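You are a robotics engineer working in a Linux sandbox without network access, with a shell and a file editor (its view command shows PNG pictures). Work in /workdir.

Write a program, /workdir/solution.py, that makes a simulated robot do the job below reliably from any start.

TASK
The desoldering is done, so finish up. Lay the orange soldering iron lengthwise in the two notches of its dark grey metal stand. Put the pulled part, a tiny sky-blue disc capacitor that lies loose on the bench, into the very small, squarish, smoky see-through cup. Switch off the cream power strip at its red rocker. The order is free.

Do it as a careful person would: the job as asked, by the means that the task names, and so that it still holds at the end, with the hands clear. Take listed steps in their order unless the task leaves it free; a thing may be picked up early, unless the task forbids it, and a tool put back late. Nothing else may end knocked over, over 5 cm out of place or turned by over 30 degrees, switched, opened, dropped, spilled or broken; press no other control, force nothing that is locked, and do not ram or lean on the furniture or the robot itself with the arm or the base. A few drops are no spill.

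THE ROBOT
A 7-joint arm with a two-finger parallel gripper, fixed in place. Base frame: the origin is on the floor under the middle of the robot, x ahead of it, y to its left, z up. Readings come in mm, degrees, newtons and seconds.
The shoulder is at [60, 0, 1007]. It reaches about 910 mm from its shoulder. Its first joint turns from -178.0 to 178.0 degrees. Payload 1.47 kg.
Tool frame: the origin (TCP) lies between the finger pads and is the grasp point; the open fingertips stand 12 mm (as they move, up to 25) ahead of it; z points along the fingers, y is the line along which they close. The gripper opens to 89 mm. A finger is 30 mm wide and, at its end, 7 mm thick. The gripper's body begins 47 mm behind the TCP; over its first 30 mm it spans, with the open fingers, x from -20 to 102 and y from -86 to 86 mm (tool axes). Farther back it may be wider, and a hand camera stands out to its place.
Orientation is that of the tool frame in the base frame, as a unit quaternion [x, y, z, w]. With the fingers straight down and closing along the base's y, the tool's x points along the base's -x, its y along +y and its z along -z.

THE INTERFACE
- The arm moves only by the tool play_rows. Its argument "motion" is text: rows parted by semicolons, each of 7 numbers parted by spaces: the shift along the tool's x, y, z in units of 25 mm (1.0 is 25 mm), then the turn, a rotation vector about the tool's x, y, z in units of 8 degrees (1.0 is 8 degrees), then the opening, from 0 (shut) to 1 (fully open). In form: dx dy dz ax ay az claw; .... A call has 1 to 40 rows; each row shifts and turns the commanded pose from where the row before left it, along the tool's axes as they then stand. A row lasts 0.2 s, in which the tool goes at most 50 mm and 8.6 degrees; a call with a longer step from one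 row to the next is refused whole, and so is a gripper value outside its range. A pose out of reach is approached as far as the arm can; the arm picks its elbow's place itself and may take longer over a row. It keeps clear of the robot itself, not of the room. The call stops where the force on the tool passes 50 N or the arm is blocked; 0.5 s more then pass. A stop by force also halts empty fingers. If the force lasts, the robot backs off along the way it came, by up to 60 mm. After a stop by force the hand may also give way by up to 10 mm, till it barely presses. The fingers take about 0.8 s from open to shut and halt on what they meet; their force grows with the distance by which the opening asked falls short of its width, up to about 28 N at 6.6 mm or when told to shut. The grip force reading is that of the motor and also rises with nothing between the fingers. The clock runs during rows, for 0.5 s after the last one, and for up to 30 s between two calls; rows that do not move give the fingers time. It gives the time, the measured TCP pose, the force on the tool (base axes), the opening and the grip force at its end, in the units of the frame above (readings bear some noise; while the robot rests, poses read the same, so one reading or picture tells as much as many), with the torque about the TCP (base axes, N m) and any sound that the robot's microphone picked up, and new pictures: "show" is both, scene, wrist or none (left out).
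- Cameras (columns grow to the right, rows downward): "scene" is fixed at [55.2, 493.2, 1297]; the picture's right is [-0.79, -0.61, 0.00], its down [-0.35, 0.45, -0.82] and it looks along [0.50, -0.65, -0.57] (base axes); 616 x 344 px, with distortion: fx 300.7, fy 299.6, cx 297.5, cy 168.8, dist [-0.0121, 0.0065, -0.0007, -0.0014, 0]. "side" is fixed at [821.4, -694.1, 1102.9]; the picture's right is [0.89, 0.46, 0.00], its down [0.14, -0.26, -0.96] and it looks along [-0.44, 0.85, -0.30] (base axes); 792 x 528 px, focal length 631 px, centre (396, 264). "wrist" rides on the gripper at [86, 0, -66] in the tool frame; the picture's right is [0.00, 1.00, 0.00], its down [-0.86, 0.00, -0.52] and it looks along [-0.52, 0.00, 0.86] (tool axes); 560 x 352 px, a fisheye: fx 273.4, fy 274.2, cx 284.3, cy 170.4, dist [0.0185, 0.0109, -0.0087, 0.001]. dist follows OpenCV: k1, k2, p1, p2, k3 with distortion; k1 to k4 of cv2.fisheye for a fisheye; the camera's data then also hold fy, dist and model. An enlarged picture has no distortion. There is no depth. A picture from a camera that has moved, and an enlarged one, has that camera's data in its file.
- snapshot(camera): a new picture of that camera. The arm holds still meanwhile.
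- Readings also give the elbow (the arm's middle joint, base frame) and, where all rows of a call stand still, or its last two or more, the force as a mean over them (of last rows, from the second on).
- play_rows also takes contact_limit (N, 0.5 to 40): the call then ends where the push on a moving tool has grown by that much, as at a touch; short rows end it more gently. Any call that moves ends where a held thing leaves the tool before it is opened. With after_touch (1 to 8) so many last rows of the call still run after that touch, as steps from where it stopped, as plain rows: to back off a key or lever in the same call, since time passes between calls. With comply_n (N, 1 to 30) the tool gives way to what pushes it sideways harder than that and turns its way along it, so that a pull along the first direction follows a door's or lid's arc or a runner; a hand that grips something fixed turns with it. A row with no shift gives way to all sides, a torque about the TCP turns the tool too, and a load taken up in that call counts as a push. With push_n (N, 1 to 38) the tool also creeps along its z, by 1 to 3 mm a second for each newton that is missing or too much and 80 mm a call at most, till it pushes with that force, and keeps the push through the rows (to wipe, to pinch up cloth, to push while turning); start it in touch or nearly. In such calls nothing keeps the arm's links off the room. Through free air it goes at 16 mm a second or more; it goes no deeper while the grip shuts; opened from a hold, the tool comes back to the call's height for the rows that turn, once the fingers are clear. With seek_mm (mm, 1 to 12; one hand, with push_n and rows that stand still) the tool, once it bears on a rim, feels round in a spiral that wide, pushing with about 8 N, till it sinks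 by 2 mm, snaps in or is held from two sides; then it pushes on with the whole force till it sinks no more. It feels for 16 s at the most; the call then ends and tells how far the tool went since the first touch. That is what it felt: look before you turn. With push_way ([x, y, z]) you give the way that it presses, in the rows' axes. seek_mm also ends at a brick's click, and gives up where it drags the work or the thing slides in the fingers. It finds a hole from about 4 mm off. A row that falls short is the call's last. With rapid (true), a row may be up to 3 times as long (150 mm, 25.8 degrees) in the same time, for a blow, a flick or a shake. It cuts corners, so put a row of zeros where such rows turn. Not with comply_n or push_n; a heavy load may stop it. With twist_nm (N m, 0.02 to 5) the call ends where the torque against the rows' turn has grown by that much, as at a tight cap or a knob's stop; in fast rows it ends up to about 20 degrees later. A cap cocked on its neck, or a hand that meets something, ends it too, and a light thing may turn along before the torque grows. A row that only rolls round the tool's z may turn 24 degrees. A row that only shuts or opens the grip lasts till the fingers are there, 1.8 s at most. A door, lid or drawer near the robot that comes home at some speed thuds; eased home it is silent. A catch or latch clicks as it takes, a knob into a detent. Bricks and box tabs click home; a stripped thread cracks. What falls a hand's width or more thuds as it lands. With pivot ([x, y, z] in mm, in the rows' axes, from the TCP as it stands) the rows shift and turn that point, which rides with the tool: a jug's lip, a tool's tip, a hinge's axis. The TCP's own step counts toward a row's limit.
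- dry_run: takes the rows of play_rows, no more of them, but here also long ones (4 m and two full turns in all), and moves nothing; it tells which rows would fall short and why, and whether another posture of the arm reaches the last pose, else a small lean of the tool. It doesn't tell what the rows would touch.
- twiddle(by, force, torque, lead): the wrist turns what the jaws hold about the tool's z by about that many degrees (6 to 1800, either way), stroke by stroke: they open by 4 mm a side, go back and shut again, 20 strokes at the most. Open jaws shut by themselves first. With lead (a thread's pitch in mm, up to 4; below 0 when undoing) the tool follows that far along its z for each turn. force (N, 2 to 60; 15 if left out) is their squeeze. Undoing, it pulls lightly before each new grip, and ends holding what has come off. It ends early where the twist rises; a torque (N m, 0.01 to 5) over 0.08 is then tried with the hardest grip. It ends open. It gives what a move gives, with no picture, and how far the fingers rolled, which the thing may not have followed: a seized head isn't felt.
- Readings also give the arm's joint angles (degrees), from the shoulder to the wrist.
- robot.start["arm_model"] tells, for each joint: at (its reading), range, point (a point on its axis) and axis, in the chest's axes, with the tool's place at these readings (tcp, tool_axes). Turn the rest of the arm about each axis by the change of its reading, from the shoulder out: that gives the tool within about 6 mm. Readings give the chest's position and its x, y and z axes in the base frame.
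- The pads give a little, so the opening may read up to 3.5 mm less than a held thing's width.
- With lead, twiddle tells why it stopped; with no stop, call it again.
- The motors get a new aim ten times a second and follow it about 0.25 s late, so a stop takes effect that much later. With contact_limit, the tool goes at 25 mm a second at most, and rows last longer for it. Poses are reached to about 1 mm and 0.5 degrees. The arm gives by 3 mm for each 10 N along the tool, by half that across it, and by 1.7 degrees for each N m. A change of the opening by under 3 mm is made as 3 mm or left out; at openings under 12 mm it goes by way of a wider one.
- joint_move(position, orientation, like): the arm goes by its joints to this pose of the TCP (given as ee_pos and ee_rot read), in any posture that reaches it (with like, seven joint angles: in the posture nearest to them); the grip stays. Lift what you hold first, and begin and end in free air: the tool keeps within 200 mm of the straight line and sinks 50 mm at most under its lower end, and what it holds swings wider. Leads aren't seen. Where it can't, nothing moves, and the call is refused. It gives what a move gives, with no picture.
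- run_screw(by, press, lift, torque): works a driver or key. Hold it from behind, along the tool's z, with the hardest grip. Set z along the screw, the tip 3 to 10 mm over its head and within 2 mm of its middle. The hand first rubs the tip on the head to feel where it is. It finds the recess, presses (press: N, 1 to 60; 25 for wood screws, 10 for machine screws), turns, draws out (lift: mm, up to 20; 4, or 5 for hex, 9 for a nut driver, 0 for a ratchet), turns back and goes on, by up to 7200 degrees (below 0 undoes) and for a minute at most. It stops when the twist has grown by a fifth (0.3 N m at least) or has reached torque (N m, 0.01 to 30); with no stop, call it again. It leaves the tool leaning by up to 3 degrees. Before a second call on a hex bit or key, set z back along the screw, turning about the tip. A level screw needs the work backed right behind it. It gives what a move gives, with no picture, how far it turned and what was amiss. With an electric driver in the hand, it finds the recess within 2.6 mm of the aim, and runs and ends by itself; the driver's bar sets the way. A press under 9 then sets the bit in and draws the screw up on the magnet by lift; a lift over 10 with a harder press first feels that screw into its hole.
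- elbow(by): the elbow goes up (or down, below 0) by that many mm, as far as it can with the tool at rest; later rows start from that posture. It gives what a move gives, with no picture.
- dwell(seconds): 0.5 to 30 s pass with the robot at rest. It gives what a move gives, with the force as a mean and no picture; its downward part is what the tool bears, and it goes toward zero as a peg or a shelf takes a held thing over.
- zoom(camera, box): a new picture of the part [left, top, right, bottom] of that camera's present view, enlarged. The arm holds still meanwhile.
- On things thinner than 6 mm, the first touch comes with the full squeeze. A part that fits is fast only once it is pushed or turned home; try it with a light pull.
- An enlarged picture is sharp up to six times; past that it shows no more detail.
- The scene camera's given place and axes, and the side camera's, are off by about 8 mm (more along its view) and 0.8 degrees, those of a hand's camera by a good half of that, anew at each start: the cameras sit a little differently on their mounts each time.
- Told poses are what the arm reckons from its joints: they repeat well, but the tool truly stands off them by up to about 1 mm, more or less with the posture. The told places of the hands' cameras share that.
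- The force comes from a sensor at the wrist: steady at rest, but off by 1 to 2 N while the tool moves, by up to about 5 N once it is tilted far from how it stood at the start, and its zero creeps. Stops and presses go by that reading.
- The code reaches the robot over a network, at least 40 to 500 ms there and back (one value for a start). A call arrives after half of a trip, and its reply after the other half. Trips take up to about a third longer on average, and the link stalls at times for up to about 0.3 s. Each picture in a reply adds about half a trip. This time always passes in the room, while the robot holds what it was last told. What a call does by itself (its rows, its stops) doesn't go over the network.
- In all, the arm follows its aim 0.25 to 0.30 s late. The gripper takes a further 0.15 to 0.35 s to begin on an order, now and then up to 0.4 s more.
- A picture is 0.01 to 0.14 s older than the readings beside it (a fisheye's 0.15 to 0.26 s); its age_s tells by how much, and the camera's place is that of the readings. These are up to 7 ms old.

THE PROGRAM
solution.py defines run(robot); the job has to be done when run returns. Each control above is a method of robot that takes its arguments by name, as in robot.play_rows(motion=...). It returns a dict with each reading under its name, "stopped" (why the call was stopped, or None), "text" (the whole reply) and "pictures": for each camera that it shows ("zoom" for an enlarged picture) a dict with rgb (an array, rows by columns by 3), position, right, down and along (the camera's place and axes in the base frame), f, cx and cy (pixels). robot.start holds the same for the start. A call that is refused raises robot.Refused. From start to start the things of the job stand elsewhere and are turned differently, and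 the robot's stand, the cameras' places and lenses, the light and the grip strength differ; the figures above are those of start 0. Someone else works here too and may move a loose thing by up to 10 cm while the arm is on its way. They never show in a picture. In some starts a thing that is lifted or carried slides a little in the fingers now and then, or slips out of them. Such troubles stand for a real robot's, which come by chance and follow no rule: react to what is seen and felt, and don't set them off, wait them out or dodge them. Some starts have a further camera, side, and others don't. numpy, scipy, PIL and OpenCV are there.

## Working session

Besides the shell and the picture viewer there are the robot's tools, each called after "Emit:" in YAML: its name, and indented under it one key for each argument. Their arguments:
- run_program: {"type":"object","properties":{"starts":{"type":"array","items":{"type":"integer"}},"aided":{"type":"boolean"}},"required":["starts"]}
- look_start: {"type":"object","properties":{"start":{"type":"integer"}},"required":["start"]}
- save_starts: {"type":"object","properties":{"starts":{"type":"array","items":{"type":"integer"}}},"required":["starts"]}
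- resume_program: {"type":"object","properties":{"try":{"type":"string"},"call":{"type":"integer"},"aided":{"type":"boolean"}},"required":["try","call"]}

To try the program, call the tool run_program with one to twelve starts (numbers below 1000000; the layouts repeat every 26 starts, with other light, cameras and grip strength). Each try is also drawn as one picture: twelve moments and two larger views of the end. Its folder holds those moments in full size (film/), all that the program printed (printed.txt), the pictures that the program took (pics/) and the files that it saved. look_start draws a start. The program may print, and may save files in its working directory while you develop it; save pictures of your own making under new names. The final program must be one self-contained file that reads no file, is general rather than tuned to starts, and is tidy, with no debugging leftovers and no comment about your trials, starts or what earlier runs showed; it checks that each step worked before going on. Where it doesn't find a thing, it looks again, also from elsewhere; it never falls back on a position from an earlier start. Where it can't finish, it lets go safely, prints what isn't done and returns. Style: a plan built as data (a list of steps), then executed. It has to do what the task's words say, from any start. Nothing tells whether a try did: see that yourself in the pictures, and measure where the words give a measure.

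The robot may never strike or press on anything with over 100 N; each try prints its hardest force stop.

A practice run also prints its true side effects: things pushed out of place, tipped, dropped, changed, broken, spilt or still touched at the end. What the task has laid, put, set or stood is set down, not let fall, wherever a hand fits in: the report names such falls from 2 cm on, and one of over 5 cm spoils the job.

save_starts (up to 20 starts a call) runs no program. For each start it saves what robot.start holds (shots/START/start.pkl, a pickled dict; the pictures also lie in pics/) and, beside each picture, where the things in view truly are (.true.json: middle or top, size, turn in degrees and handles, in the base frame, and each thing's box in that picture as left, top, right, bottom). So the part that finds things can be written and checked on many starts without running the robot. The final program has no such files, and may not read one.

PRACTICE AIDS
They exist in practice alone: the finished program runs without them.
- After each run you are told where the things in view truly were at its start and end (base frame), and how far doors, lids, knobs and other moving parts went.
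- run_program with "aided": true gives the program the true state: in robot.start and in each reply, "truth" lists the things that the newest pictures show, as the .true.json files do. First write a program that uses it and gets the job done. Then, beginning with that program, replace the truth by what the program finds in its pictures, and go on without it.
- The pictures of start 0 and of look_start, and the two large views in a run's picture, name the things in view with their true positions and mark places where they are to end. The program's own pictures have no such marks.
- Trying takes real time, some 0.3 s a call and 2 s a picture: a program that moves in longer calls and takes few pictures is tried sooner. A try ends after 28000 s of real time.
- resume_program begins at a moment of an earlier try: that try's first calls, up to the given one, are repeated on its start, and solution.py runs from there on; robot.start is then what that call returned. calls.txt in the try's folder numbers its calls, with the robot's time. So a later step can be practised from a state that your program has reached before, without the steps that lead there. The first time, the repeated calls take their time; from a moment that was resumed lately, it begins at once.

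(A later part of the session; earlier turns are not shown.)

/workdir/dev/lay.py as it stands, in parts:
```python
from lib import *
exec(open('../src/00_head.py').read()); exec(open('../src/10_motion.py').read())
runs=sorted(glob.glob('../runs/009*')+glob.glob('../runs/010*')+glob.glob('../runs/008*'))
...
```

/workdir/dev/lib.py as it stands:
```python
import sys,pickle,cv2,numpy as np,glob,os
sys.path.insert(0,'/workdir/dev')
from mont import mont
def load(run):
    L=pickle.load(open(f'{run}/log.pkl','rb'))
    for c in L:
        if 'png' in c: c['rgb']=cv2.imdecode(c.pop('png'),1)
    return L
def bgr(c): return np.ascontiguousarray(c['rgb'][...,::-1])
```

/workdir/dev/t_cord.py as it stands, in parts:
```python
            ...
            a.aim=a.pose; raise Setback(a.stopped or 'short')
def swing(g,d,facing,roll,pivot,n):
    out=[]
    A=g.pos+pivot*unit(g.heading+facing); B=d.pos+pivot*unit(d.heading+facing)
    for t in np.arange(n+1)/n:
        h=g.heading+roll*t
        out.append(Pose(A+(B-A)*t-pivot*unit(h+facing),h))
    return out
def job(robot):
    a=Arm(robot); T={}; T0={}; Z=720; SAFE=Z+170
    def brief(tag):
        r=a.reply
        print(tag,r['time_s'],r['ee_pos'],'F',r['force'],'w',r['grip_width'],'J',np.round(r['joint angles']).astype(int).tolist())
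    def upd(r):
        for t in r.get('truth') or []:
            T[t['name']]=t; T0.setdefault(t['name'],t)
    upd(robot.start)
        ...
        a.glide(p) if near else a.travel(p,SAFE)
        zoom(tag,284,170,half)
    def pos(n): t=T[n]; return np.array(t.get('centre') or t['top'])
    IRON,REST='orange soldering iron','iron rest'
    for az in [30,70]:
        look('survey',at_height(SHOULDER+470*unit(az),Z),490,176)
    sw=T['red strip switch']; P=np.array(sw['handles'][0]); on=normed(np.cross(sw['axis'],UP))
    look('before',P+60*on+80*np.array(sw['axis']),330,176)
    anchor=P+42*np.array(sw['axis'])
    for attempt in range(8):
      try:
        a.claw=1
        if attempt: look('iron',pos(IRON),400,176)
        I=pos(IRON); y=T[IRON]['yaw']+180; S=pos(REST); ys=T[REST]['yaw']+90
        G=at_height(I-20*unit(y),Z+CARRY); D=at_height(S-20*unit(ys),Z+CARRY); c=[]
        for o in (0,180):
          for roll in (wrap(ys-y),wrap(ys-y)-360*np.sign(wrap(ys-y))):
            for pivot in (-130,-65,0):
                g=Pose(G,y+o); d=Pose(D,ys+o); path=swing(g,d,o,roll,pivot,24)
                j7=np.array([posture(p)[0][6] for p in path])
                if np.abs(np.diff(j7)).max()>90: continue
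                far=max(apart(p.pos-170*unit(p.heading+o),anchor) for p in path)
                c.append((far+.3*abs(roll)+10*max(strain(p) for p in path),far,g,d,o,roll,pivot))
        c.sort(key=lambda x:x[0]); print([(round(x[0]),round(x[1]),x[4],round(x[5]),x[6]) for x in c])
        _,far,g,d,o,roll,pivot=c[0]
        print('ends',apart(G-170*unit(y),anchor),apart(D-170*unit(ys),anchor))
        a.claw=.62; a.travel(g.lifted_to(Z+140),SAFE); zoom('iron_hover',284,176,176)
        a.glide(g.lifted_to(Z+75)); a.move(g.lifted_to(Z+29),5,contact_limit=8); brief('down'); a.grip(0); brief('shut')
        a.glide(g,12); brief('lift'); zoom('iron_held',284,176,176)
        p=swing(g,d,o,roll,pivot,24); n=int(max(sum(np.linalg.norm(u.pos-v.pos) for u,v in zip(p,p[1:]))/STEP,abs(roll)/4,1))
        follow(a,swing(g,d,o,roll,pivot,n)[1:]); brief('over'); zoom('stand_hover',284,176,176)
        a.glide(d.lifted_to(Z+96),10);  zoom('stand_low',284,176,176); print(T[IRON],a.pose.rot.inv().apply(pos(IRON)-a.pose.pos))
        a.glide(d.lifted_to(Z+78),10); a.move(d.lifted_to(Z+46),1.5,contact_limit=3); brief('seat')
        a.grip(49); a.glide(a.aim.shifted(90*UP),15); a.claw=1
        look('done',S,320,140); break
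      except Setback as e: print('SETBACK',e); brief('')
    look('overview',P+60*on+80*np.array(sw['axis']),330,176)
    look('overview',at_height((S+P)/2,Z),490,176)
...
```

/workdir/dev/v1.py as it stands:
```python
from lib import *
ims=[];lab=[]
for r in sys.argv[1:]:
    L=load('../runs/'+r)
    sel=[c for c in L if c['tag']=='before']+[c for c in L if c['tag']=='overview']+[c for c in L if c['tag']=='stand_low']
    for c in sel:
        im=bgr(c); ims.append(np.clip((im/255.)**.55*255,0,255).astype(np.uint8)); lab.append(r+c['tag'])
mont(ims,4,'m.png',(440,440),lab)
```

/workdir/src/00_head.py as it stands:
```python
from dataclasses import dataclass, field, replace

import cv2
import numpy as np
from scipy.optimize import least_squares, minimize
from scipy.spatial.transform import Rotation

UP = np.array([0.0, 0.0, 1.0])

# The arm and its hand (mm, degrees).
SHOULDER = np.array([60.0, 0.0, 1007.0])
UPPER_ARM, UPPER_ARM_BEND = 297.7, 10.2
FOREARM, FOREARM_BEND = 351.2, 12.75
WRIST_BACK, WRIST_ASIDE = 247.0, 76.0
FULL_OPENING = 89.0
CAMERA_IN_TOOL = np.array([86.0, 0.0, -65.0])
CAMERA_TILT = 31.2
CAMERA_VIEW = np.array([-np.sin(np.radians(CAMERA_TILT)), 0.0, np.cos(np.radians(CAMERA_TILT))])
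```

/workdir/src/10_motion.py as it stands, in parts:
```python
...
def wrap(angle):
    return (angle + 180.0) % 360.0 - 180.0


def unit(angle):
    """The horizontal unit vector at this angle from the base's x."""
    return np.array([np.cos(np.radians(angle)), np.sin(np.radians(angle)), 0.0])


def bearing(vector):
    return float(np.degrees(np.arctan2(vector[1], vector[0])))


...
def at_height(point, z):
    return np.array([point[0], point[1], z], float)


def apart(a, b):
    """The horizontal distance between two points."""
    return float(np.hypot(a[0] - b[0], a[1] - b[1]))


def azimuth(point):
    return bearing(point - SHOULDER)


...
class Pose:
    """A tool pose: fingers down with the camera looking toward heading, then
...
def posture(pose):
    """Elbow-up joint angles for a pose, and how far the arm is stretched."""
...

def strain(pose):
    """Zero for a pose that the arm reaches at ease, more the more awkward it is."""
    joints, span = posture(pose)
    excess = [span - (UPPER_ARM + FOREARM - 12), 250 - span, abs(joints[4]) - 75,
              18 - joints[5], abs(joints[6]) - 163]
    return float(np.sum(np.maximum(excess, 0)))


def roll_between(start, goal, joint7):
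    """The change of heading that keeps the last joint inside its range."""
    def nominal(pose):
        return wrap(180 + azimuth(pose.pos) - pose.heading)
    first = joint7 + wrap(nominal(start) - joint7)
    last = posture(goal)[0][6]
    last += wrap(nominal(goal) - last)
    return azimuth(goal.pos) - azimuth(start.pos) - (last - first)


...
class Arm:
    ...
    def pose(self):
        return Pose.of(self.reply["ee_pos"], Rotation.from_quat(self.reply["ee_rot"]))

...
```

```bash
cd /workdir && python3 - <<'E'
s=open('src/10_motion.py').read()
s=s.replace('''    """The change of heading that keeps the last joint inside its range."""
    def nominal(pose):
        return wrap(180 + azimuth(pose.pos) - pose.heading)
''','''    """The change of heading that keeps the last joint inside its range."""
    def nominal(pose):
        return wrap(180 + azimuth(pose.pos) - pose.heading)
    if abs(wrap(nominal(goal) - nominal(start))) < 15:
        return wrap(goal.heading - start.heading)
''')
s=s.replace('''def strain(pose):''','''def strain(pose, last_joint=163):''').replace("abs(joints[6]) - 163]","abs(joints[6]) - last_joint]")
open('src/10_motion.py','w').write(s)
s=open('dev/t_cord.py').read()
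old=s[s.index("                j7=np.array"):s.index("        c.sort(")]
new='''                j7=np.abs(np.unwrap([posture(p)[0][6] for p in path],period=360)).max()
                if j7>205: continue
                ends=[p.pos-125*unit(p.heading+o) for p in path]
                tw=np.abs(np.unwrap([wrap(p.heading+o-bearing(e-anchor)) for p,e in zip(path,ends)],period=360)).max()>180
                far=max(apart(p.pos-170*unit(p.heading+o),anchor) for p in path)
                c.append((far+300*tw+.3*j7+10*max(strain(p,180) for p in path),far,g,d,o,roll,pivot))
'''
s=s.replace(old,new)
open('dev/t_cord.py','w').write(s)
E
cat src/00_head.py src/10_motion.py dev/t_cord.py | sed 's/ZZZ/110/' > solution.py
```

```text
(no output)
```

Emit:
run_program:
  starts: [18,8,10,44,34]
  aided: true

```text
start 18: the program ran to its end; ended at 55 s after 30 calls; force stops 0; side effects: none; picture: runs/015_start18/film.png
truly, at the start (base frame, mm): orange soldering iron middle [580.0, 289.0, 736.0], turned 85.0 degrees; iron rest top [446.0, 415.0, 752.0], turned -39.0 degrees; sky blue disc capacitor middle [642.0, -9.0, 722.0], turned -96.0 degrees; small clear cup middle [505.0, -89.0, 730.0], turned -71.0 degrees; red strip switch middle [768.0, 147.0, 751.0], turned to 12.0 degrees (shut -12.0, open 12.0); soldering iron rest middle [453.0, 425.0, 753.0], turned -39.0 degrees
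truly, at the end (base frame, mm): orange soldering iron middle [445.0, 415.0, 768.0], turned -128.0 degrees; iron rest top [446.0, 415.0, 752.0], turned -39.0 degrees; sky blue disc capacitor middle [642.0, -9.0, 722.0], turned -96.0 degrees; small clear cup middle [505.0, -89.0, 730.0], turned -71.0 degrees; red strip switch middle [768.0, 147.0, 751.0], turned to 12.0 degrees (shut -12.0, open 12.0); soldering iron cord middle [688.0, 262.0, 743.0]; black remote control middle [674.0, 210.0, 729.0], turned -14.0 degrees; cut-off white plug middle [716.0, 326.0, 727.0], turned -124.0 degrees; black iron plug middle [778.0, 188.0, 743.0], turned -96.0 degrees; soldering iron rest middle [453.0, 425.0, 753.0], turned -39.0 degrees
truly, parts that move: red strip switch turns from -12 (shut) to 12 (open) degrees: 12 at the start, 12 to 12 on the way, 12 at the end

start 8: the program ran to its end; ended at 50 s after 30 calls; force stops 0; side effects: none; picture: runs/015_start8/film.png
truly, at the start (base frame, mm): orange soldering iron middle [564.0, 348.0, 736.0], turned 88.0 degrees; iron rest top [465.0, 298.0, 752.0], turned -12.0 degrees; sky blue disc capacitor middle [641.0, 15.0, 722.0], turned -93.0 degrees; small clear cup middle [514.0, 65.0, 730.0], turned -125.0 degrees; red strip switch middle [758.0, 177.0, 751.0], turned to 12.0 degrees (shut -12.0, open 12.0); small flux brush middle [619.0, -119.0, 724.0], turned -91.0 degrees; flux tin lid middle [673.0, -121.0, 739.0], turned -93.0 degrees; tin of flux paste middle [673.0, -121.0, 730.0], turned -93.0 degrees
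truly, at the end (base frame, mm): orange soldering iron middle [465.0, 296.0, 768.0], turned -100.0 degrees; iron rest top [466.0, 299.0, 752.0], turned -11.0 degrees; sky blue disc capacitor middle [641.0, 15.0, 722.0], turned -93.0 degrees; small clear cup middle [514.0, 65.0, 730.0], turned -125.0 degrees; red strip switch middle [758.0, 177.0, 751.0], turned to 12.0 degrees (shut -12.0, open 12.0); black remote control middle [661.0, 234.0, 729.0], turned -11.0 degrees; black iron plug middle [766.0, 218.0, 743.0], turned -93.0 degrees; soldering iron rest middle [468.0, 310.0, 753.0], turned -11.0 degrees; soldering iron cord middle [758.0, 214.0, 739.0]; cut-off white plug middle [697.0, 344.0, 727.0], turned -113.0 degrees
truly, parts that move: red strip switch turns from -12 (shut) to 12 (open) degrees: 12 at the start, 12 to 12 on the way, 12 at the end

start 10: the program ran to its end; ended at 60 s after 30 calls; force stops 0; side effects: none; picture: runs/015_start10/film.png
truly, at the start (base frame, mm): orange soldering iron middle [322.0, 392.0, 738.0], turned -168.0 degrees; iron rest top [337.0, 242.0, 752.0], turned 155.0 degrees; sky blue disc capacitor middle [518.0, 4.0, 722.0], turned -87.0 degrees; small clear cup middle [353.0, -100.0, 730.0], turned -128.0 degrees; red strip switch middle [618.0, 177.0, 751.0], turned to 12.0 degrees (shut -12.0, open 12.0); soldering iron cord middle [474.0, 258.0, 730.0]; soldering iron rest middle [332.0, 231.0, 753.0], turned 155.0 degrees; cut-off white plug middle [539.0, 346.0, 727.0], turned -115.0 degrees; black remote control middle [516.0, 225.0, 729.0], turned -5.0 degrees; black iron plug middle [622.0, 220.0, 743.0], turned -87.0 degrees; slate capacitor middle [629.0, 508.0,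 744.0], turned 135.0 degrees; cream wire offcut middle [529.0, 586.0, 733.0]; red handle housing middle [489.0, 596.0, 730.0], turned -86.0 degrees; red speaker wire middle [708.0, 306.0, 723.0]; long brown button board middle [709.0, 298.0, 726.0], turned -84.0 degrees; tiny blue sensor board middle [557.0, 576.0, 724.0], turned -37.0 degrees
truly, at the end (base frame, mm): orange soldering iron middle [337.0, 241.0, 768.0], turned 65.0 degrees; iron rest top [337.0, 242.0, 752.0], turned 155.0 degrees; sky blue disc capacitor middle [518.0, 4.0, 722.0], turned -87.0 degrees; small clear cup middle [353.0, -100.0, 730.0], turned -128.0 degrees; red strip switch middle [618.0, 177.0, 751.0], turned to 12.0 degrees (shut -12.0, open 12.0); soldering iron cord middle [521.0, 260.0, 735.0]; black remote control middle [516.0, 225.0, 729.0], turned -5.0 degrees; soldering iron rest middle [332.0, 231.0, 753.0], turned 155.0 degrees; black iron plug middle [622.0, 220.0, 743.0], turned -87.0 degrees; cut-off white plug middle [539.0, 346.0, 727.0], turned -115.0 degrees
truly, parts that move: red strip switch turns from -12 (shut) to 12 (open) degrees: 12 at the start, 12 to 12 on the way, 12 at the end

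start 44: the program ran to its end; ended at 63 s after 30 calls; force stops 0; side effects: none; picture: runs/015_start44/film.png
truly, at the start (base frame, mm): orange soldering iron middle [580.0, 290.0, 736.0], turned 85.0 degrees; iron rest top [446.0, 415.0, 752.0], turned -39.0 degrees; sky blue disc capacitor middle [642.0, -8.0, 722.0], turned -96.0 degrees; small clear cup middle [505.0, -89.0, 730.0], turned -71.0 degrees; red strip switch middle [768.0, 147.0, 751.0], turned to 12.0 degrees (shut -12.0, open 12.0); small flux brush middle [614.0, -141.0, 724.0], turned -94.0 degrees; flux tin lid middle [667.0, -146.0, 739.0], turned -96.0 degrees; tin of flux paste middle [667.0, -146.0, 730.0], turned -96.0 degrees; blue solder sucker middle [616.0, -295.0, 730.0], turned -96.0 degrees; block battery middle [695.0, -260.0, 744.0], turned -86.0 degrees; solder sucker plunger middle [604.0, -403.0, 730.0], slid to -0.0 (shut 0.0, open 36.0); steel parts dish middle [424.0, -441.0, 741.0], turned -96.0 degrees; blackened glass fuse middle [433.0, -452.0, 737.0], turned -66.0 degrees
truly, at the end (base frame, mm): orange soldering iron middle [446.0, 416.0, 768.0], turned -128.0 degrees; iron rest top [446.0, 415.0, 752.0], turned -39.0 degrees; sky blue disc capacitor middle [642.0, -8.0, 722.0], turned -96.0 degrees; small clear cup middle [505.0, -89.0, 730.0], turned -71.0 degrees; red strip switch middle [768.0, 147.0, 751.0], turned to 12.0 degrees (shut -12.0, open 12.0); soldering iron cord middle [692.0, 242.0, 744.0]; black remote control middle [674.0, 210.0, 729.0], turned -14.0 degrees; cut-off white plug middle [715.0, 327.0, 727.0], turned -124.0 degrees; black iron plug middle [778.0, 189.0, 743.0], turned -96.0 degrees; soldering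 iron rest middle [453.0, 425.0, 753.0], turned -39.0 degrees
truly, parts that move: red strip switch turns from -12 (shut) to 12 (open) degrees: 12 at the start, 12 to 12 on the way, 12 at the end; solder sucker plunger slides from 0 (shut) to 36 (open) mm: -0 at the start, -0 to -0 on the way, -0 at the end

start 34: the program ran to its end; ended at 50 s after 30 calls; force stops 0; side effects: none; picture: runs/015_start34/film.png
truly, at the start (base frame, mm): orange soldering iron middle [564.0, 348.0, 736.0], turned 88.0 degrees; iron rest top [465.0, 298.0, 752.0], turned -12.0 degrees; sky blue disc capacitor middle [641.0, 15.0, 722.0], turned -93.0 degrees; small clear cup middle [514.0, 65.0, 730.0], turned -125.0 degrees; red strip switch middle [758.0, 177.0, 751.0], turned to 12.0 degrees (shut -12.0, open 12.0); small flux brush middle [619.0, -119.0, 724.0], turned -91.0 degrees; flux tin lid middle [673.0, -121.0, 739.0], turned -93.0 degrees; tin of flux paste middle [673.0, -121.0, 730.0], turned -93.0 degrees; black remote control middle [661.0, 235.0, 729.0], turned -11.0 degrees; soldering iron rest middle [467.0, 310.0, 753.0], turned -12.0 degrees; block battery middle [706.0, -234.0, 744.0], turned -83.0 degrees; blue solder sucker middle [629.0, -273.0, 730.0], turned -93.0 degrees; black iron plug middle [766.0, 218.0, 743.0], turned -93.0 degrees
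truly, at the end (base frame, mm): orange soldering iron middle [465.0, 296.0, 769.0], turned -100.0 degrees; iron rest top [466.0, 298.0, 752.0], turned -11.0 degrees; sky blue disc capacitor middle [641.0, 15.0, 722.0], turned -93.0 degrees; small clear cup middle [514.0, 65.0, 730.0], turned -125.0 degrees; red strip switch middle [758.0, 177.0, 751.0], turned to 12.0 degrees (shut -12.0, open 12.0); black remote control middle [661.0, 235.0, 729.0], turned -11.0 degrees; black iron plug middle [766.0, 218.0, 743.0], turned -93.0 degrees; soldering iron rest middle [469.0, 310.0, 753.0], turned -11.0 degrees; soldering iron cord middle [758.0, 216.0, 739.0]; cut-off white plug middle [697.0, 345.0, 727.0], turned -112.0 degrees
truly, parts that move: red strip switch turns from -12 (shut) to 12 (open) degrees: 12 at the start, 12 to 12 on the way, 12 at the end
```

```bash
cd /workdir && for r in runs/015*; do echo $r; grep -E "^(\[|over|seat|SHIFTS|SETB|Trace|.*Error)" $r/log.txt | cut -c1-260; done
```

```text
runs/015_start10
[(560, 499, 180, 233, -130), (560, 499, 180, 233, -65), (560, 499, 180, 233, 0), (840, 499, 0, -127, -130), (840, 499, 0, -127, -65), (847, 499, 180, -127, -130), (847, 499, 180, -127, -65), (847, 507, 0, -127, 0), (854, 507, 180, -127, 0)]
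over 36.8 [345.0, 260.1, 831.1] F [-0.3, -0.4, -1.2] w 27.4 J [128, -25, -86, 143, -37, 46, -175]
seat 43.6 [345.8, 259.9, 779.9] F [-0.1, -0.6, -0.2] w 27.4 J [141, -34, -102, 142, -53, 44, -165]
SHIFTS [] iron [0.0, -1.0, 16.0] 0.0 3
runs/015_start18
[(507, 454, 0, -214, -130), (507, 454, 0, -214, -65), (507, 454, 0, -214, 0), (792, 454, 180, 146, -130), (795, 458, 180, 146, -65), (809, 454, 0, 146, -130), (813, 458, 0, 146, -65), (830, 492, 180, 146, 0), (848, 492, 0, 146, 0)]
over 35.0 [432.8, 399.3, 829.8] F [0.0, 0.2, -1.8] w 27.1 J [72, 27, -27, 109, 16, 48, 165]
seat 40.9 [433.1, 399.7, 781.8] F [-0.8, 0.0, 0.6] w 27.1 J [72, 32, -27, 109, 21, 43, 162]
SHIFTS [('board', 19, 21), ('wire', 17, 0), ('offcut', 44, 0), ('plate', 56, 52), ('offcut', 11, 0), ('window', 13, 1), ('offcut', 11, 0)] iron [-1.0, 0.0, 16.0] 1.0 4
runs/015_start34
[(413, 372, 0, -190, -130), (413, 372, 0, -190, -65), (413, 372, 0, -190, 0), (710, 372, 180, 170, -130), (717, 378, 180, 170, -65), (774, 436, 180, 170, 0)]
over 32.4 [462.3, 277.1, 831.6] F [0.1, 0.1, -1.5] w 27.1 J [56, 15, -22, 123, 8, 43, 130]
seat 37.6 [462.3, 277.1, 784.9] F [0.6, 0.1, -1.4] w 26.7 J [55, 21, -20, 124, 12, 36, 128]
SHIFTS [('board', 25, 23), ('wire', 12, 0), ('plug', 8, 9), ('offcut', 24, 0), ('window', 27, 8), ('offcut', 28, 0)] iron [-1.0, -2.0, 17.0] 1.0 9
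runs/015_start44
[(507, 454, 0, -214, -130), (507, 454, 0, -214, -65), (507, 454, 0, -214, 0), (792, 454, 180, 146, -130), (796, 458, 180, 146, -65), (809, 454, 0, 146, -130), (813, 458, 0, 146, -65), (830, 492, 180, 146, 0), (848, 492, 0, 146, 0)]
over 38.5 [432.5, 399.7, 830.1] F [0.3, 0.2, -1.2] w 27.3 J [71, 27, -27, 108, 16, 49, 165]
seat 46.1 [433.0, 399.4, 782.3] F [0.5, 0.3, -0.4] w 27.3 J [71, 32, -27, 109, 21, 43, 162]
SHIFTS [('board', 17, 20), ('wire', 15, 0), ('offcut', 13, 0), ('plate', 15, 12), ('offcut', 11, 0), ('window', 11, 3), ('offcut', 10, 0)] iron [0.0, 1.0, 16.0] 1.0 3
runs/015_start8
[(413, 372, 0, -190, -130), (413, 372, 0, -190, -65), (413, 372, 0, -190, 0), (710, 372, 180, 170, -130), (717, 378, 180, 170, -65), (774, 436, 180, 170, 0)]
over 31.9 [462.5, 276.7, 830.1] F [0.1, -0.1, -1.7] w 27.2 J [56, 16, -22, 123, 9, 43, 129]
seat 37.2 [462.4, 277.0, 784.0] F [0.0, -0.2, -1.2] w 27.2 J [55, 22, -20, 124, 13, 36, 127]
SHIFTS [('board', 25, 23), ('wire', 11, 0), ('plug', 9, 8), ('offcut', 24, 0), ('window', 27, 8), ('offcut', 28, 0)] iron [-1.0, -3.0, 16.0] 1.0 6
```

```bash
cd /workdir && python3 - <<'E'
s=open('dev/t_cord.py').read()
old=s[s.index("def swing("):s.index("def job(")]
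new='''ANCHOR=[None]
def swing(g,d,facing,roll,pivot,n):
    out=[]; C=ANCHOR[0]; IN=pivot; pivot=-130
    A=g.pos+pivot*unit(g.heading+facing); B=d.pos+pivot*unit(d.heading+facing)
    b0=bearing(A-C); db=wrap(bearing(B-C)-b0); r0,r1=apart(A,C),apart(B,C)
    for t in np.arange(n+1)/n:
        s=np.clip((t-.2)/.6,0,1); bump=min(1,4*t,4*(1-t))
        h=g.heading+roll*s
        r=r0+(r1-r0)*s; r+=(min(r,min(r0,r1)*IN)-r)*bump
        E=at_height(C+r*unit(b0+db*s),g.pos[2]+bump*110)
        out.append(Pose(E-pivot*unit(h+facing),h))
    return out
'''
s=s.replace(old,new).replace("for pivot in (-130,-65,0):","for pivot in (.65,.8,1):").replace("if j7>205","if j7>180").replace("c.append((far+","c.append((100*pivot+far+")
s=s.replace("    anchor=P+42*np.array(sw['axis'])\n","    anchor=P+80*np.array(sw['axis'])+40*on; ANCHOR[0]=anchor\n").replace("abs(roll)/4,1))","abs(roll)/2.4,1)*1.3)")
open('dev/t_cord2.py','w').write(s)
E
cat src/00_head.py src/10_motion.py dev/t_cord2.py | sed 's/ZZZ/110/' > solution.py
```

```text
(no output)
```

Emit:
run_program:
  starts: [18,8,44,34]
  aided: true

```text
start 18: the program ran to its end; ended at 66 s after 31 calls; force stops 0; side effects: none; picture: runs/016_start18/film.png
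truly, at the start (base frame, mm): orange soldering iron middle [580.0, 289.0, 736.0], turned 85.0 degrees; iron rest top [446.0, 415.0, 752.0], turned -39.0 degrees; sky blue disc capacitor middle [642.0, -9.0, 722.0], turned -96.0 degrees; small clear cup middle [505.0, -89.0, 730.0], turned -71.0 degrees; red strip switch middle [768.0, 147.0, 751.0], turned to 12.0 degrees (shut -12.0, open 12.0); soldering iron rest middle [453.0, 425.0, 753.0], turned -39.0 degrees
truly, at the end (base frame, mm): orange soldering iron middle [445.0, 413.0, 768.0], turned -127.0 degrees; iron rest top [447.0, 414.0, 752.0], turned -38.0 degrees; sky blue disc capacitor middle [642.0, -9.0, 722.0], turned -96.0 degrees; small clear cup middle [505.0, -89.0, 730.0], turned -71.0 degrees; red strip switch middle [768.0, 147.0, 751.0], turned to 12.0 degrees (shut -12.0, open 12.0); soldering iron cord middle [680.0, 166.0, 750.0]; black remote control middle [674.0, 210.0, 729.0], turned -14.0 degrees; cut-off white plug middle [716.0, 326.0, 727.0], turned -124.0 degrees; black iron plug middle [778.0, 188.0, 743.0], turned -96.0 degrees; soldering iron rest middle [454.0, 424.0, 753.0], turned -38.0 degrees
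truly, parts that move: red strip switch turns from -12 (shut) to 12 (open) degrees: 12 at the start, 12 to 12 on the way, 12 at the end

start 8: the program ran to its end; ended at 61 s after 31 calls; force stops 0; side effects: none; picture: runs/016_start8/film.png
truly, at the start (base frame, mm): orange soldering iron middle [564.0, 348.0, 736.0], turned 88.0 degrees; iron rest top [465.0, 298.0, 752.0], turned -12.0 degrees; sky blue disc capacitor middle [641.0, 15.0, 722.0], turned -93.0 degrees; small clear cup middle [514.0, 65.0, 730.0], turned -125.0 degrees; red strip switch middle [758.0, 177.0, 751.0], turned to 12.0 degrees (shut -12.0, open 12.0); small flux brush middle [619.0, -119.0, 724.0], turned -91.0 degrees; flux tin lid middle [673.0, -121.0, 739.0], turned -93.0 degrees; tin of flux paste middle [673.0, -121.0, 730.0], turned -93.0 degrees
truly, at the end (base frame, mm): orange soldering iron middle [466.0, 303.0, 768.0], turned -101.0 degrees; iron rest top [465.0, 298.0, 752.0], turned -12.0 degrees; sky blue disc capacitor middle [641.0, 15.0, 722.0], turned -93.0 degrees; small clear cup middle [514.0, 65.0, 730.0], turned -125.0 degrees; red strip switch middle [758.0, 177.0, 751.0], turned to 12.0 degrees (shut -12.0, open 12.0); black remote control middle [661.0, 235.0, 729.0], turned -11.0 degrees; black iron plug middle [766.0, 218.0, 743.0], turned -93.0 degrees; soldering iron rest middle [467.0, 310.0, 753.0], turned -12.0 degrees; soldering iron cord middle [758.0, 202.0, 745.0]; cut-off white plug middle [696.0, 353.0, 727.0], turned -121.0 degrees
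truly, parts that move: red strip switch turns from -12 (shut) to 12 (open) degrees: 12 at the start, 12 to 12 on the way, 12 at the end

start 44: the program ran to its end; ended at 78 s after 31 calls; force stops 0; side effects: none; picture: runs/016_start44/film.png
truly, at the start (base frame, mm): orange soldering iron middle [580.0, 290.0, 736.0], turned 85.0 degrees; iron rest top [446.0, 415.0, 752.0], turned -39.0 degrees; sky blue disc capacitor middle [642.0, -8.0, 722.0], turned -96.0 degrees; small clear cup middle [505.0, -89.0, 730.0], turned -71.0 degrees; red strip switch middle [768.0, 147.0, 751.0], turned to 12.0 degrees (shut -12.0, open 12.0); small flux brush middle [614.0, -141.0, 724.0], turned -94.0 degrees; flux tin lid middle [667.0, -146.0, 739.0], turned -96.0 degrees; tin of flux paste middle [667.0, -146.0, 730.0], turned -96.0 degrees; blue solder sucker middle [616.0, -295.0, 730.0], turned -96.0 degrees; block battery middle [695.0, -260.0, 744.0], turned -86.0 degrees; solder sucker plunger middle [604.0, -403.0, 730.0], slid to -0.0 (shut 0.0, open 36.0); steel parts dish middle [424.0, -441.0, 741.0], turned -96.0 degrees; blackened glass fuse middle [433.0, -452.0, 737.0], turned -66.0 degrees
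truly, at the end (base frame, mm): orange soldering iron middle [445.0, 417.0, 769.0], turned -129.0 degrees; iron rest top [446.0, 415.0, 752.0], turned -39.0 degrees; sky blue disc capacitor middle [642.0, -8.0, 722.0], turned -96.0 degrees; small clear cup middle [505.0, -89.0, 730.0], turned -71.0 degrees; red strip switch middle [768.0, 147.0, 751.0], turned to 12.0 degrees (shut -12.0, open 12.0); soldering iron cord middle [674.0, 173.0, 738.0]; black remote control middle [674.0, 210.0, 729.0], turned -14.0 degrees; cut-off white plug middle [715.0, 327.0, 727.0], turned -124.0 degrees; black iron plug middle [778.0, 189.0, 743.0], turned -96.0 degrees; soldering iron rest middle [453.0, 425.0, 753.0], turned -39.0 degrees
truly, parts that move: red strip switch turns from -12 (shut) to 12 (open) degrees: 12 at the start, 12 to 12 on the way, 12 at the end; solder sucker plunger slides from 0 (shut) to 36 (open) mm: -0 at the start, -0 to -0 on the way, -0 at the end

start 34: the program ran to its end; ended at 61 s after 31 calls; force stops 0; side effects: none; picture: runs/016_start34/film.png
truly, at the start (base frame, mm): orange soldering iron middle [564.0, 348.0, 736.0], turned 88.0 degrees; iron rest top [465.0, 298.0, 752.0], turned -12.0 degrees; sky blue disc capacitor middle [641.0, 15.0, 722.0], turned -93.0 degrees; small clear cup middle [514.0, 65.0, 730.0], turned -125.0 degrees; red strip switch middle [758.0, 177.0, 751.0], turned to 12.0 degrees (shut -12.0, open 12.0); small flux brush middle [619.0, -119.0, 724.0], turned -91.0 degrees; flux tin lid middle [673.0, -121.0, 739.0], turned -93.0 degrees; tin of flux paste middle [673.0, -121.0, 730.0], turned -93.0 degrees; black remote control middle [661.0, 235.0, 729.0], turned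 -11.0 degrees; soldering iron rest middle [467.0, 310.0, 753.0], turned -12.0 degrees; block battery middle [706.0, -234.0, 744.0], turned -83.0 degrees; blue solder sucker middle [629.0, -273.0, 730.0], turned -93.0 degrees; black iron plug middle [766.0, 218.0, 743.0], turned -93.0 degrees
truly, at the end (base frame, mm): orange soldering iron middle [463.0, 292.0, 768.0], turned -101.0 degrees; iron rest top [465.0, 298.0, 752.0], turned -12.0 degrees; sky blue disc capacitor middle [641.0, 15.0, 722.0], turned -93.0 degrees; small clear cup middle [514.0, 65.0, 730.0], turned -125.0 degrees; red strip switch middle [758.0, 177.0, 751.0], turned to 12.0 degrees (shut -12.0, open 12.0); black remote control middle [661.0, 235.0, 729.0], turned -11.0 degrees; black iron plug middle [766.0, 218.0, 743.0], turned -93.0 degrees; soldering iron rest middle [467.0, 310.0, 753.0], turned -12.0 degrees; soldering iron cord middle [757.0, 200.0, 745.0]; cut-off white plug middle [696.0, 353.0, 727.0], turned -121.0 degrees
truly, parts that move: red strip switch turns from -12 (shut) to 12 (open) degrees: 12 at the start, 12 to 12 on the way, 12 at the end
```

```bash
cd /workdir && for r in runs/016*; do echo $r; grep -E "^(\[|over|SHIFTS|SETB|Trace|.*Error)" $r/log.txt | cut -c1-200; done
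```

```text
runs/016_start18
[(626, 493, 0, -214, 0.8), (646, 493, 0, -214, 1), (917, 493, 0, -214, 0.65), (931, 493, 180, 146, 1), (1296, 493, 180, 146, 0.8), (1602, 493, 180, 146, 0.65)]
over 47.1 [434.6, 396.2, 829.9] F [-0.1, -0.4, -1.4] w 26.7 J [68, 26, -24, 108, 14, 49, 166]
SHIFTS [] iron [-2.0, -1.0, 16.0] 1.0 90
runs/016_start34
[(510, 404, 0, -190, 0.65), (525, 404, 0, -190, 0.8), (545, 404, 0, -190, 1), (823, 404, 180, 170, 0.8), (843, 404, 180, 170, 1), (1182, 404, 180, 170, 0.65)]
over 43.4 [460.2, 278.5, 830.4] F [0.8, -0.1, -1.4] w 26.4 J [54, 15, -19, 123, 8, 43, 131]
SHIFTS [] iron [-2.0, -6.0, 16.0] 1.0 90
runs/016_start44
[(626, 493, 0, -214, 0.8), (646, 493, 0, -214, 1), (914, 493, 0, -214, 0.65), (931, 493, 180, 146, 1), (1293, 493, 180, 146, 0.8), (1600, 493, 180, 146, 0.65)]
over 53.3 [432.9, 399.4, 831.5] F [0.5, -0.5, -1.6] w 27.3 J [70, 26, -25, 108, 15, 49, 166]
SHIFTS [] iron [-1.0, 2.0, 17.0] 0.0 15
runs/016_start8
[(510, 404, 0, -190, 0.65), (525, 404, 0, -190, 0.8), (545, 404, 0, -190, 1), (823, 404, 180, 170, 0.8), (843, 404, 180, 170, 1), (1182, 404, 180, 170, 0.65)]
over 42.7 [459.7, 279.9, 830.0] F [0.3, -0.2, -1.9] w 27.2 J [54, 15, -19, 123, 7, 42, 132]
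SHIFTS [] iron [1.0, 5.0, 16.0] 1.0 90
```

```bash
cd /workdir/dev && sed -i "s/c\['tag'\]=='before'/c['tag']=='done'/" v1.py && python3 v1.py 016_start18 016_start8 016_start44; grep -h "^{" ../runs/016*/log.txt | cut -c1-250
```

```text
{'name': 'orange soldering iron', 'centre': [446.0, 409.0, 804.0], 'size': [287.0, 39.0, 37.0], 'yaw': -129.0, 'tilt': 2, 'foot_top_z': [780.0, 827.0]} [-16.83995233  -0.18376473  11.07800686]
{'name': 'orange soldering iron', 'centre': [462.0, 287.0, 802.0], 'size': [287.0, 39.0, 37.0], 'yaw': -101.0, 'tilt': 1, 'foot_top_z': [781.0, 823.0]} [-8.73187213 -0.31378781 14.29671103]
{'name': 'orange soldering iron', 'centre': [446.0, 415.0, 804.0], 'size': [287.0, 39.0, 37.0], 'yaw': -129.0, 'tilt': 3, 'foot_top_z': [779.0, 829.0]} [-20.1513814   -0.03564463  12.84447574]
{'name': 'orange soldering iron', 'centre': [464.0, 299.0, 803.0], 'size': [287.0, 39.0, 37.0], 'yaw': -102.0, 'tilt': 3, 'foot_top_z': [778.0, 829.0]} [-20.00355974   0.0875945   13.23102131]
```

View /workdir/dev/m.png

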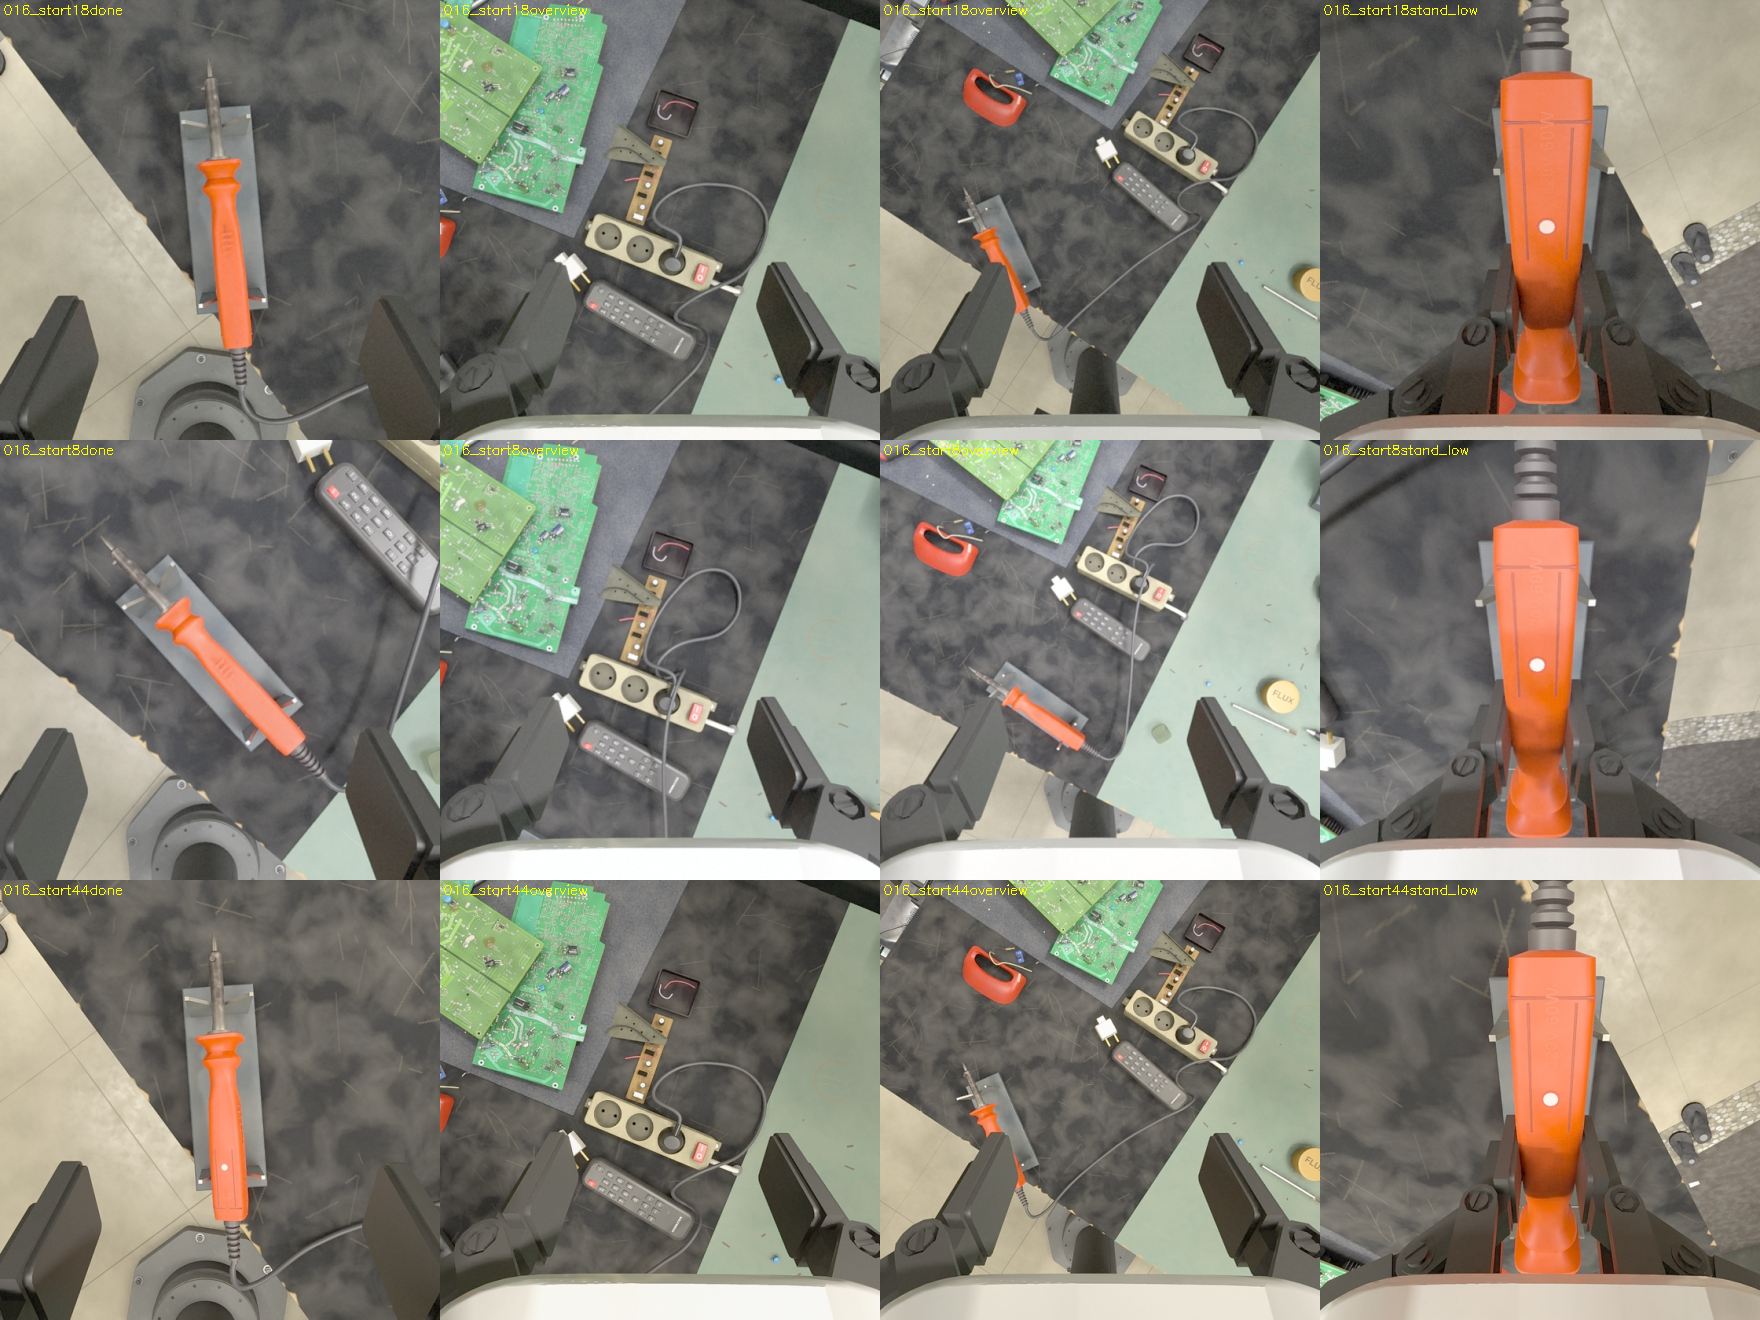

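```bash
cd /workdir && cat src/00_head.py src/10_motion.py dev/t_cord2.py | sed 's/ZZZ/110/; s/300\*tw+/abs(roll)+/' > solution.py
```

```text
(no output)
```

Emit:
run_program:
  starts: [18,8,44,31]
  aided: true

```text
start 18: the program ran to its end; ended at 57 s after 30 calls; force stops 0; side effects: none; picture: runs/017_start18/film.png
truly, at the start (base frame, mm): orange soldering iron middle [580.0, 289.0, 736.0], turned 85.0 degrees; iron rest top [446.0, 415.0, 752.0], turned -39.0 degrees; sky blue disc capacitor middle [642.0, -9.0, 722.0], turned -96.0 degrees; small clear cup middle [505.0, -89.0, 730.0], turned -71.0 degrees; red strip switch middle [768.0, 147.0, 751.0], turned to 12.0 degrees (shut -12.0, open 12.0); soldering iron rest middle [453.0, 425.0, 753.0], turned -39.0 degrees
truly, at the end (base frame, mm): orange soldering iron middle [445.0, 416.0, 768.0], turned -129.0 degrees; iron rest top [445.0, 416.0, 752.0], turned -39.0 degrees; sky blue disc capacitor middle [642.0, -9.0, 722.0], turned -96.0 degrees; small clear cup middle [505.0, -89.0, 730.0], turned -71.0 degrees; red strip switch middle [768.0, 147.0, 751.0], turned to 12.0 degrees (shut -12.0, open 12.0); soldering iron cord middle [672.0, 292.0, 742.0]; black remote control middle [674.0, 210.0, 729.0], turned -14.0 degrees; cut-off white plug middle [716.0, 326.0, 727.0], turned -124.0 degrees; black iron plug middle [778.0, 188.0, 743.0], turned -96.0 degrees; soldering iron rest middle [453.0, 425.0, 753.0], turned -39.0 degrees
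truly, parts that move: red strip switch turns from -12 (shut) to 12 (open) degrees: 12 at the start, 12 to 12 on the way, 12 at the end

start 8: the program ran to its end; ended at 60 s after 31 calls; force stops 0; side effects: none; picture: runs/017_start8/film.png
truly, at the start (base frame, mm): orange soldering iron middle [564.0, 348.0, 736.0], turned 88.0 degrees; iron rest top [465.0, 298.0, 752.0], turned -12.0 degrees; sky blue disc capacitor middle [641.0, 15.0, 722.0], turned -93.0 degrees; small clear cup middle [514.0, 65.0, 730.0], turned -125.0 degrees; red strip switch middle [758.0, 177.0, 751.0], turned to 12.0 degrees (shut -12.0, open 12.0); small flux brush middle [619.0, -119.0, 724.0], turned -91.0 degrees; flux tin lid middle [673.0, -121.0, 739.0], turned -93.0 degrees; tin of flux paste middle [673.0, -121.0, 730.0], turned -93.0 degrees
truly, at the end (base frame, mm): orange soldering iron middle [463.0, 300.0, 769.0], turned -101.0 degrees; iron rest top [464.0, 298.0, 752.0], turned -12.0 degrees; sky blue disc capacitor middle [641.0, 15.0, 722.0], turned -93.0 degrees; small clear cup middle [514.0, 65.0, 730.0], turned -125.0 degrees; red strip switch middle [758.0, 177.0, 751.0], turned to 12.0 degrees (shut -12.0, open 12.0); black remote control middle [661.0, 235.0, 729.0], turned -11.0 degrees; black iron plug middle [766.0, 218.0, 743.0], turned -93.0 degrees; soldering iron cord middle [744.0, 226.0, 739.0]; soldering iron rest middle [467.0, 310.0, 753.0], turned -12.0 degrees; cut-off white plug middle [696.0, 353.0, 727.0], turned -121.0 degrees
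truly, parts that move: red strip switch turns from -12 (shut) to 12 (open) degrees: 12 at the start, 12 to 12 on the way, 12 at the end

start 44: the program ran to its end; ended at 65 s after 30 calls; force stops 0; side effects: none; picture: runs/017_start44/film.png
truly, at the start (base frame, mm): orange soldering iron middle [580.0, 290.0, 736.0], turned 85.0 degrees; iron rest top [446.0, 415.0, 752.0], turned -39.0 degrees; sky blue disc capacitor middle [642.0, -8.0, 722.0], turned -96.0 degrees; small clear cup middle [505.0, -89.0, 730.0], turned -71.0 degrees; red strip switch middle [768.0, 147.0, 751.0], turned to 12.0 degrees (shut -12.0, open 12.0); small flux brush middle [614.0, -141.0, 724.0], turned -94.0 degrees; flux tin lid middle [667.0, -146.0, 739.0], turned -96.0 degrees; tin of flux paste middle [667.0, -146.0, 730.0], turned -96.0 degrees; blue solder sucker middle [616.0, -295.0, 730.0], turned -96.0 degrees; block battery middle [695.0, -260.0, 744.0], turned -86.0 degrees; solder sucker plunger middle [604.0, -403.0, 730.0], slid to -0.0 (shut 0.0, open 36.0); steel parts dish middle [424.0, -441.0, 741.0], turned -96.0 degrees; blackened glass fuse middle [433.0, -452.0, 737.0], turned -66.0 degrees
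truly, at the end (base frame, mm): orange soldering iron middle [448.0, 418.0, 768.0], turned -129.0 degrees; iron rest top [446.0, 415.0, 752.0], turned -39.0 degrees; sky blue disc capacitor middle [642.0, -8.0, 722.0], turned -96.0 degrees; small clear cup middle [505.0, -89.0, 730.0], turned -71.0 degrees; red strip switch middle [768.0, 147.0, 751.0], turned to 12.0 degrees (shut -12.0, open 12.0); soldering iron cord middle [673.0, 295.0, 742.0]; black remote control middle [674.0, 210.0, 729.0], turned -14.0 degrees; cut-off white plug middle [715.0, 327.0, 727.0], turned -124.0 degrees; black iron plug middle [778.0, 189.0, 743.0], turned -96.0 degrees; soldering iron rest middle [453.0, 425.0, 753.0], turned -39.0 degrees
truly, parts that move: red strip switch turns from -12 (shut) to 12 (open) degrees: 12 at the start, 12 to 12 on the way, 12 at the end; solder sucker plunger slides from 0 (shut) to 36 (open) mm: -0 at the start, -0 to -0 on the way, -0 at the end

start 31: the program ran to its end; ended at 71 s after 40 calls; force stops 0; side effects: none; picture: runs/017_start31/film.png
truly, at the start (base frame, mm): orange soldering iron middle [585.0, 323.0, 736.0], turned -88.0 degrees; iron rest top [474.0, 397.0, 752.0], turned 152.0 degrees; sky blue disc capacitor middle [651.0, -54.0, 722.0], turned -93.0 degrees; small clear cup middle [450.0, -212.0, 730.0], turned -110.0 degrees; red strip switch middle [768.0, 109.0, 751.0], turned to 12.0 degrees (shut -12.0, open 12.0); soldering iron rest middle [469.0, 386.0, 753.0], turned 152.0 degrees; black remote control middle [671.0, 167.0, 729.0], turned -11.0 degrees; cut-off white plug middle [705.0, 285.0, 727.0], turned -121.0 degrees; black iron plug middle [776.0, 151.0, 743.0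], turned -93.0 degrees
truly, at the end (base frame, mm): orange soldering iron middle [472.0, 397.0, 772.0], turned 59.0 degrees; iron rest top [475.0, 397.0, 752.0], turned 151.0 degrees; sky blue disc capacitor middle [651.0, -54.0, 722.0], turned -93.0 degrees; small clear cup middle [450.0, -212.0, 730.0], turned -110.0 degrees; red strip switch middle [768.0, 109.0, 751.0], turned to 12.0 degrees (shut -12.0, open 12.0); black remote control middle [671.0, 167.0, 729.0], turned -11.0 degrees; cut-off white plug middle [705.0, 285.0, 727.0], turned -121.0 degrees; soldering iron cord middle [773.0, 273.0, 748.0]; black iron plug middle [776.0, 151.0, 743.0], turned -93.0 degrees; soldering iron rest middle [469.0, 386.0, 753.0], turned 151.0 degrees
truly, parts that move: red strip switch turns from -12 (shut) to 12 (open) degrees: 12 at the start, 12 to 12 on the way, 12 at the end
```

```bash
cd /workdir && for r in runs/017*; do echo $r; grep -E "^(\[|SHIFTS|SETB|Trace|.*Error)" $r/log.txt | cut -c1-130; done
```

```text
runs/017_start18
[(777, 493, 180, 146, 1), (840, 493, 0, -214, 0.8), (860, 493, 0, -214, 1), (1131, 493, 0, -214, 0.65), (1142, 493, 180, 146, 0.8)
SHIFTS [('board', 5, 6), ('offcut', 69, 0), ('plate', 81, 51)] iron [0.0, 0.0, 16.0] 0.0 3
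runs/017_start31
[(703, 453, 0, 150, 0.65), (718, 453, 0, 150, 0.8), (738, 453, 0, 150, 1), (1178, 453, 180, -210, 1), (1483, 453, 180, -210, 0.8),
SETBACK stopped in row 6: the held thing left the tool; the commanded pose is now the measured one
[(697, 453, 0, 145, 0.65), (712, 453, 0, 145, 0.8), (732, 453, 0, 145, 1), (1247, 453, 180, -215, 1), (1544, 453, 180, -215, 0.8),
SHIFTS [('board', 15, 3), ('wire', 16, 0), ('offcut', 6, 0), ('plate', 5, 6)] iron [-3.0, 0.0, 20.0] -2.0 17
runs/017_start44
[(777, 493, 180, 146, 1), (840, 493, 0, -214, 0.8), (860, 493, 0, -214, 1), (1128, 493, 0, -214, 0.65), (1139, 493, 180, 146, 0.8)
SHIFTS [('board', 4, 6), ('offcut', 72, 0), ('plate', 82, 48)] iron [2.0, 3.0, 16.0] 0.0 3
runs/017_start8
[(693, 404, 180, 170, 0.8), (700, 404, 0, -190, 0.65), (713, 404, 180, 170, 1), (715, 404, 0, -190, 0.8), (735, 404, 0, -190, 1), 
SHIFTS [('offcut', 12, 0), ('window', 12, 14), ('offcut', 7, 0)] iron [-1.0, 2.0, 17.0] 1.0 2
```

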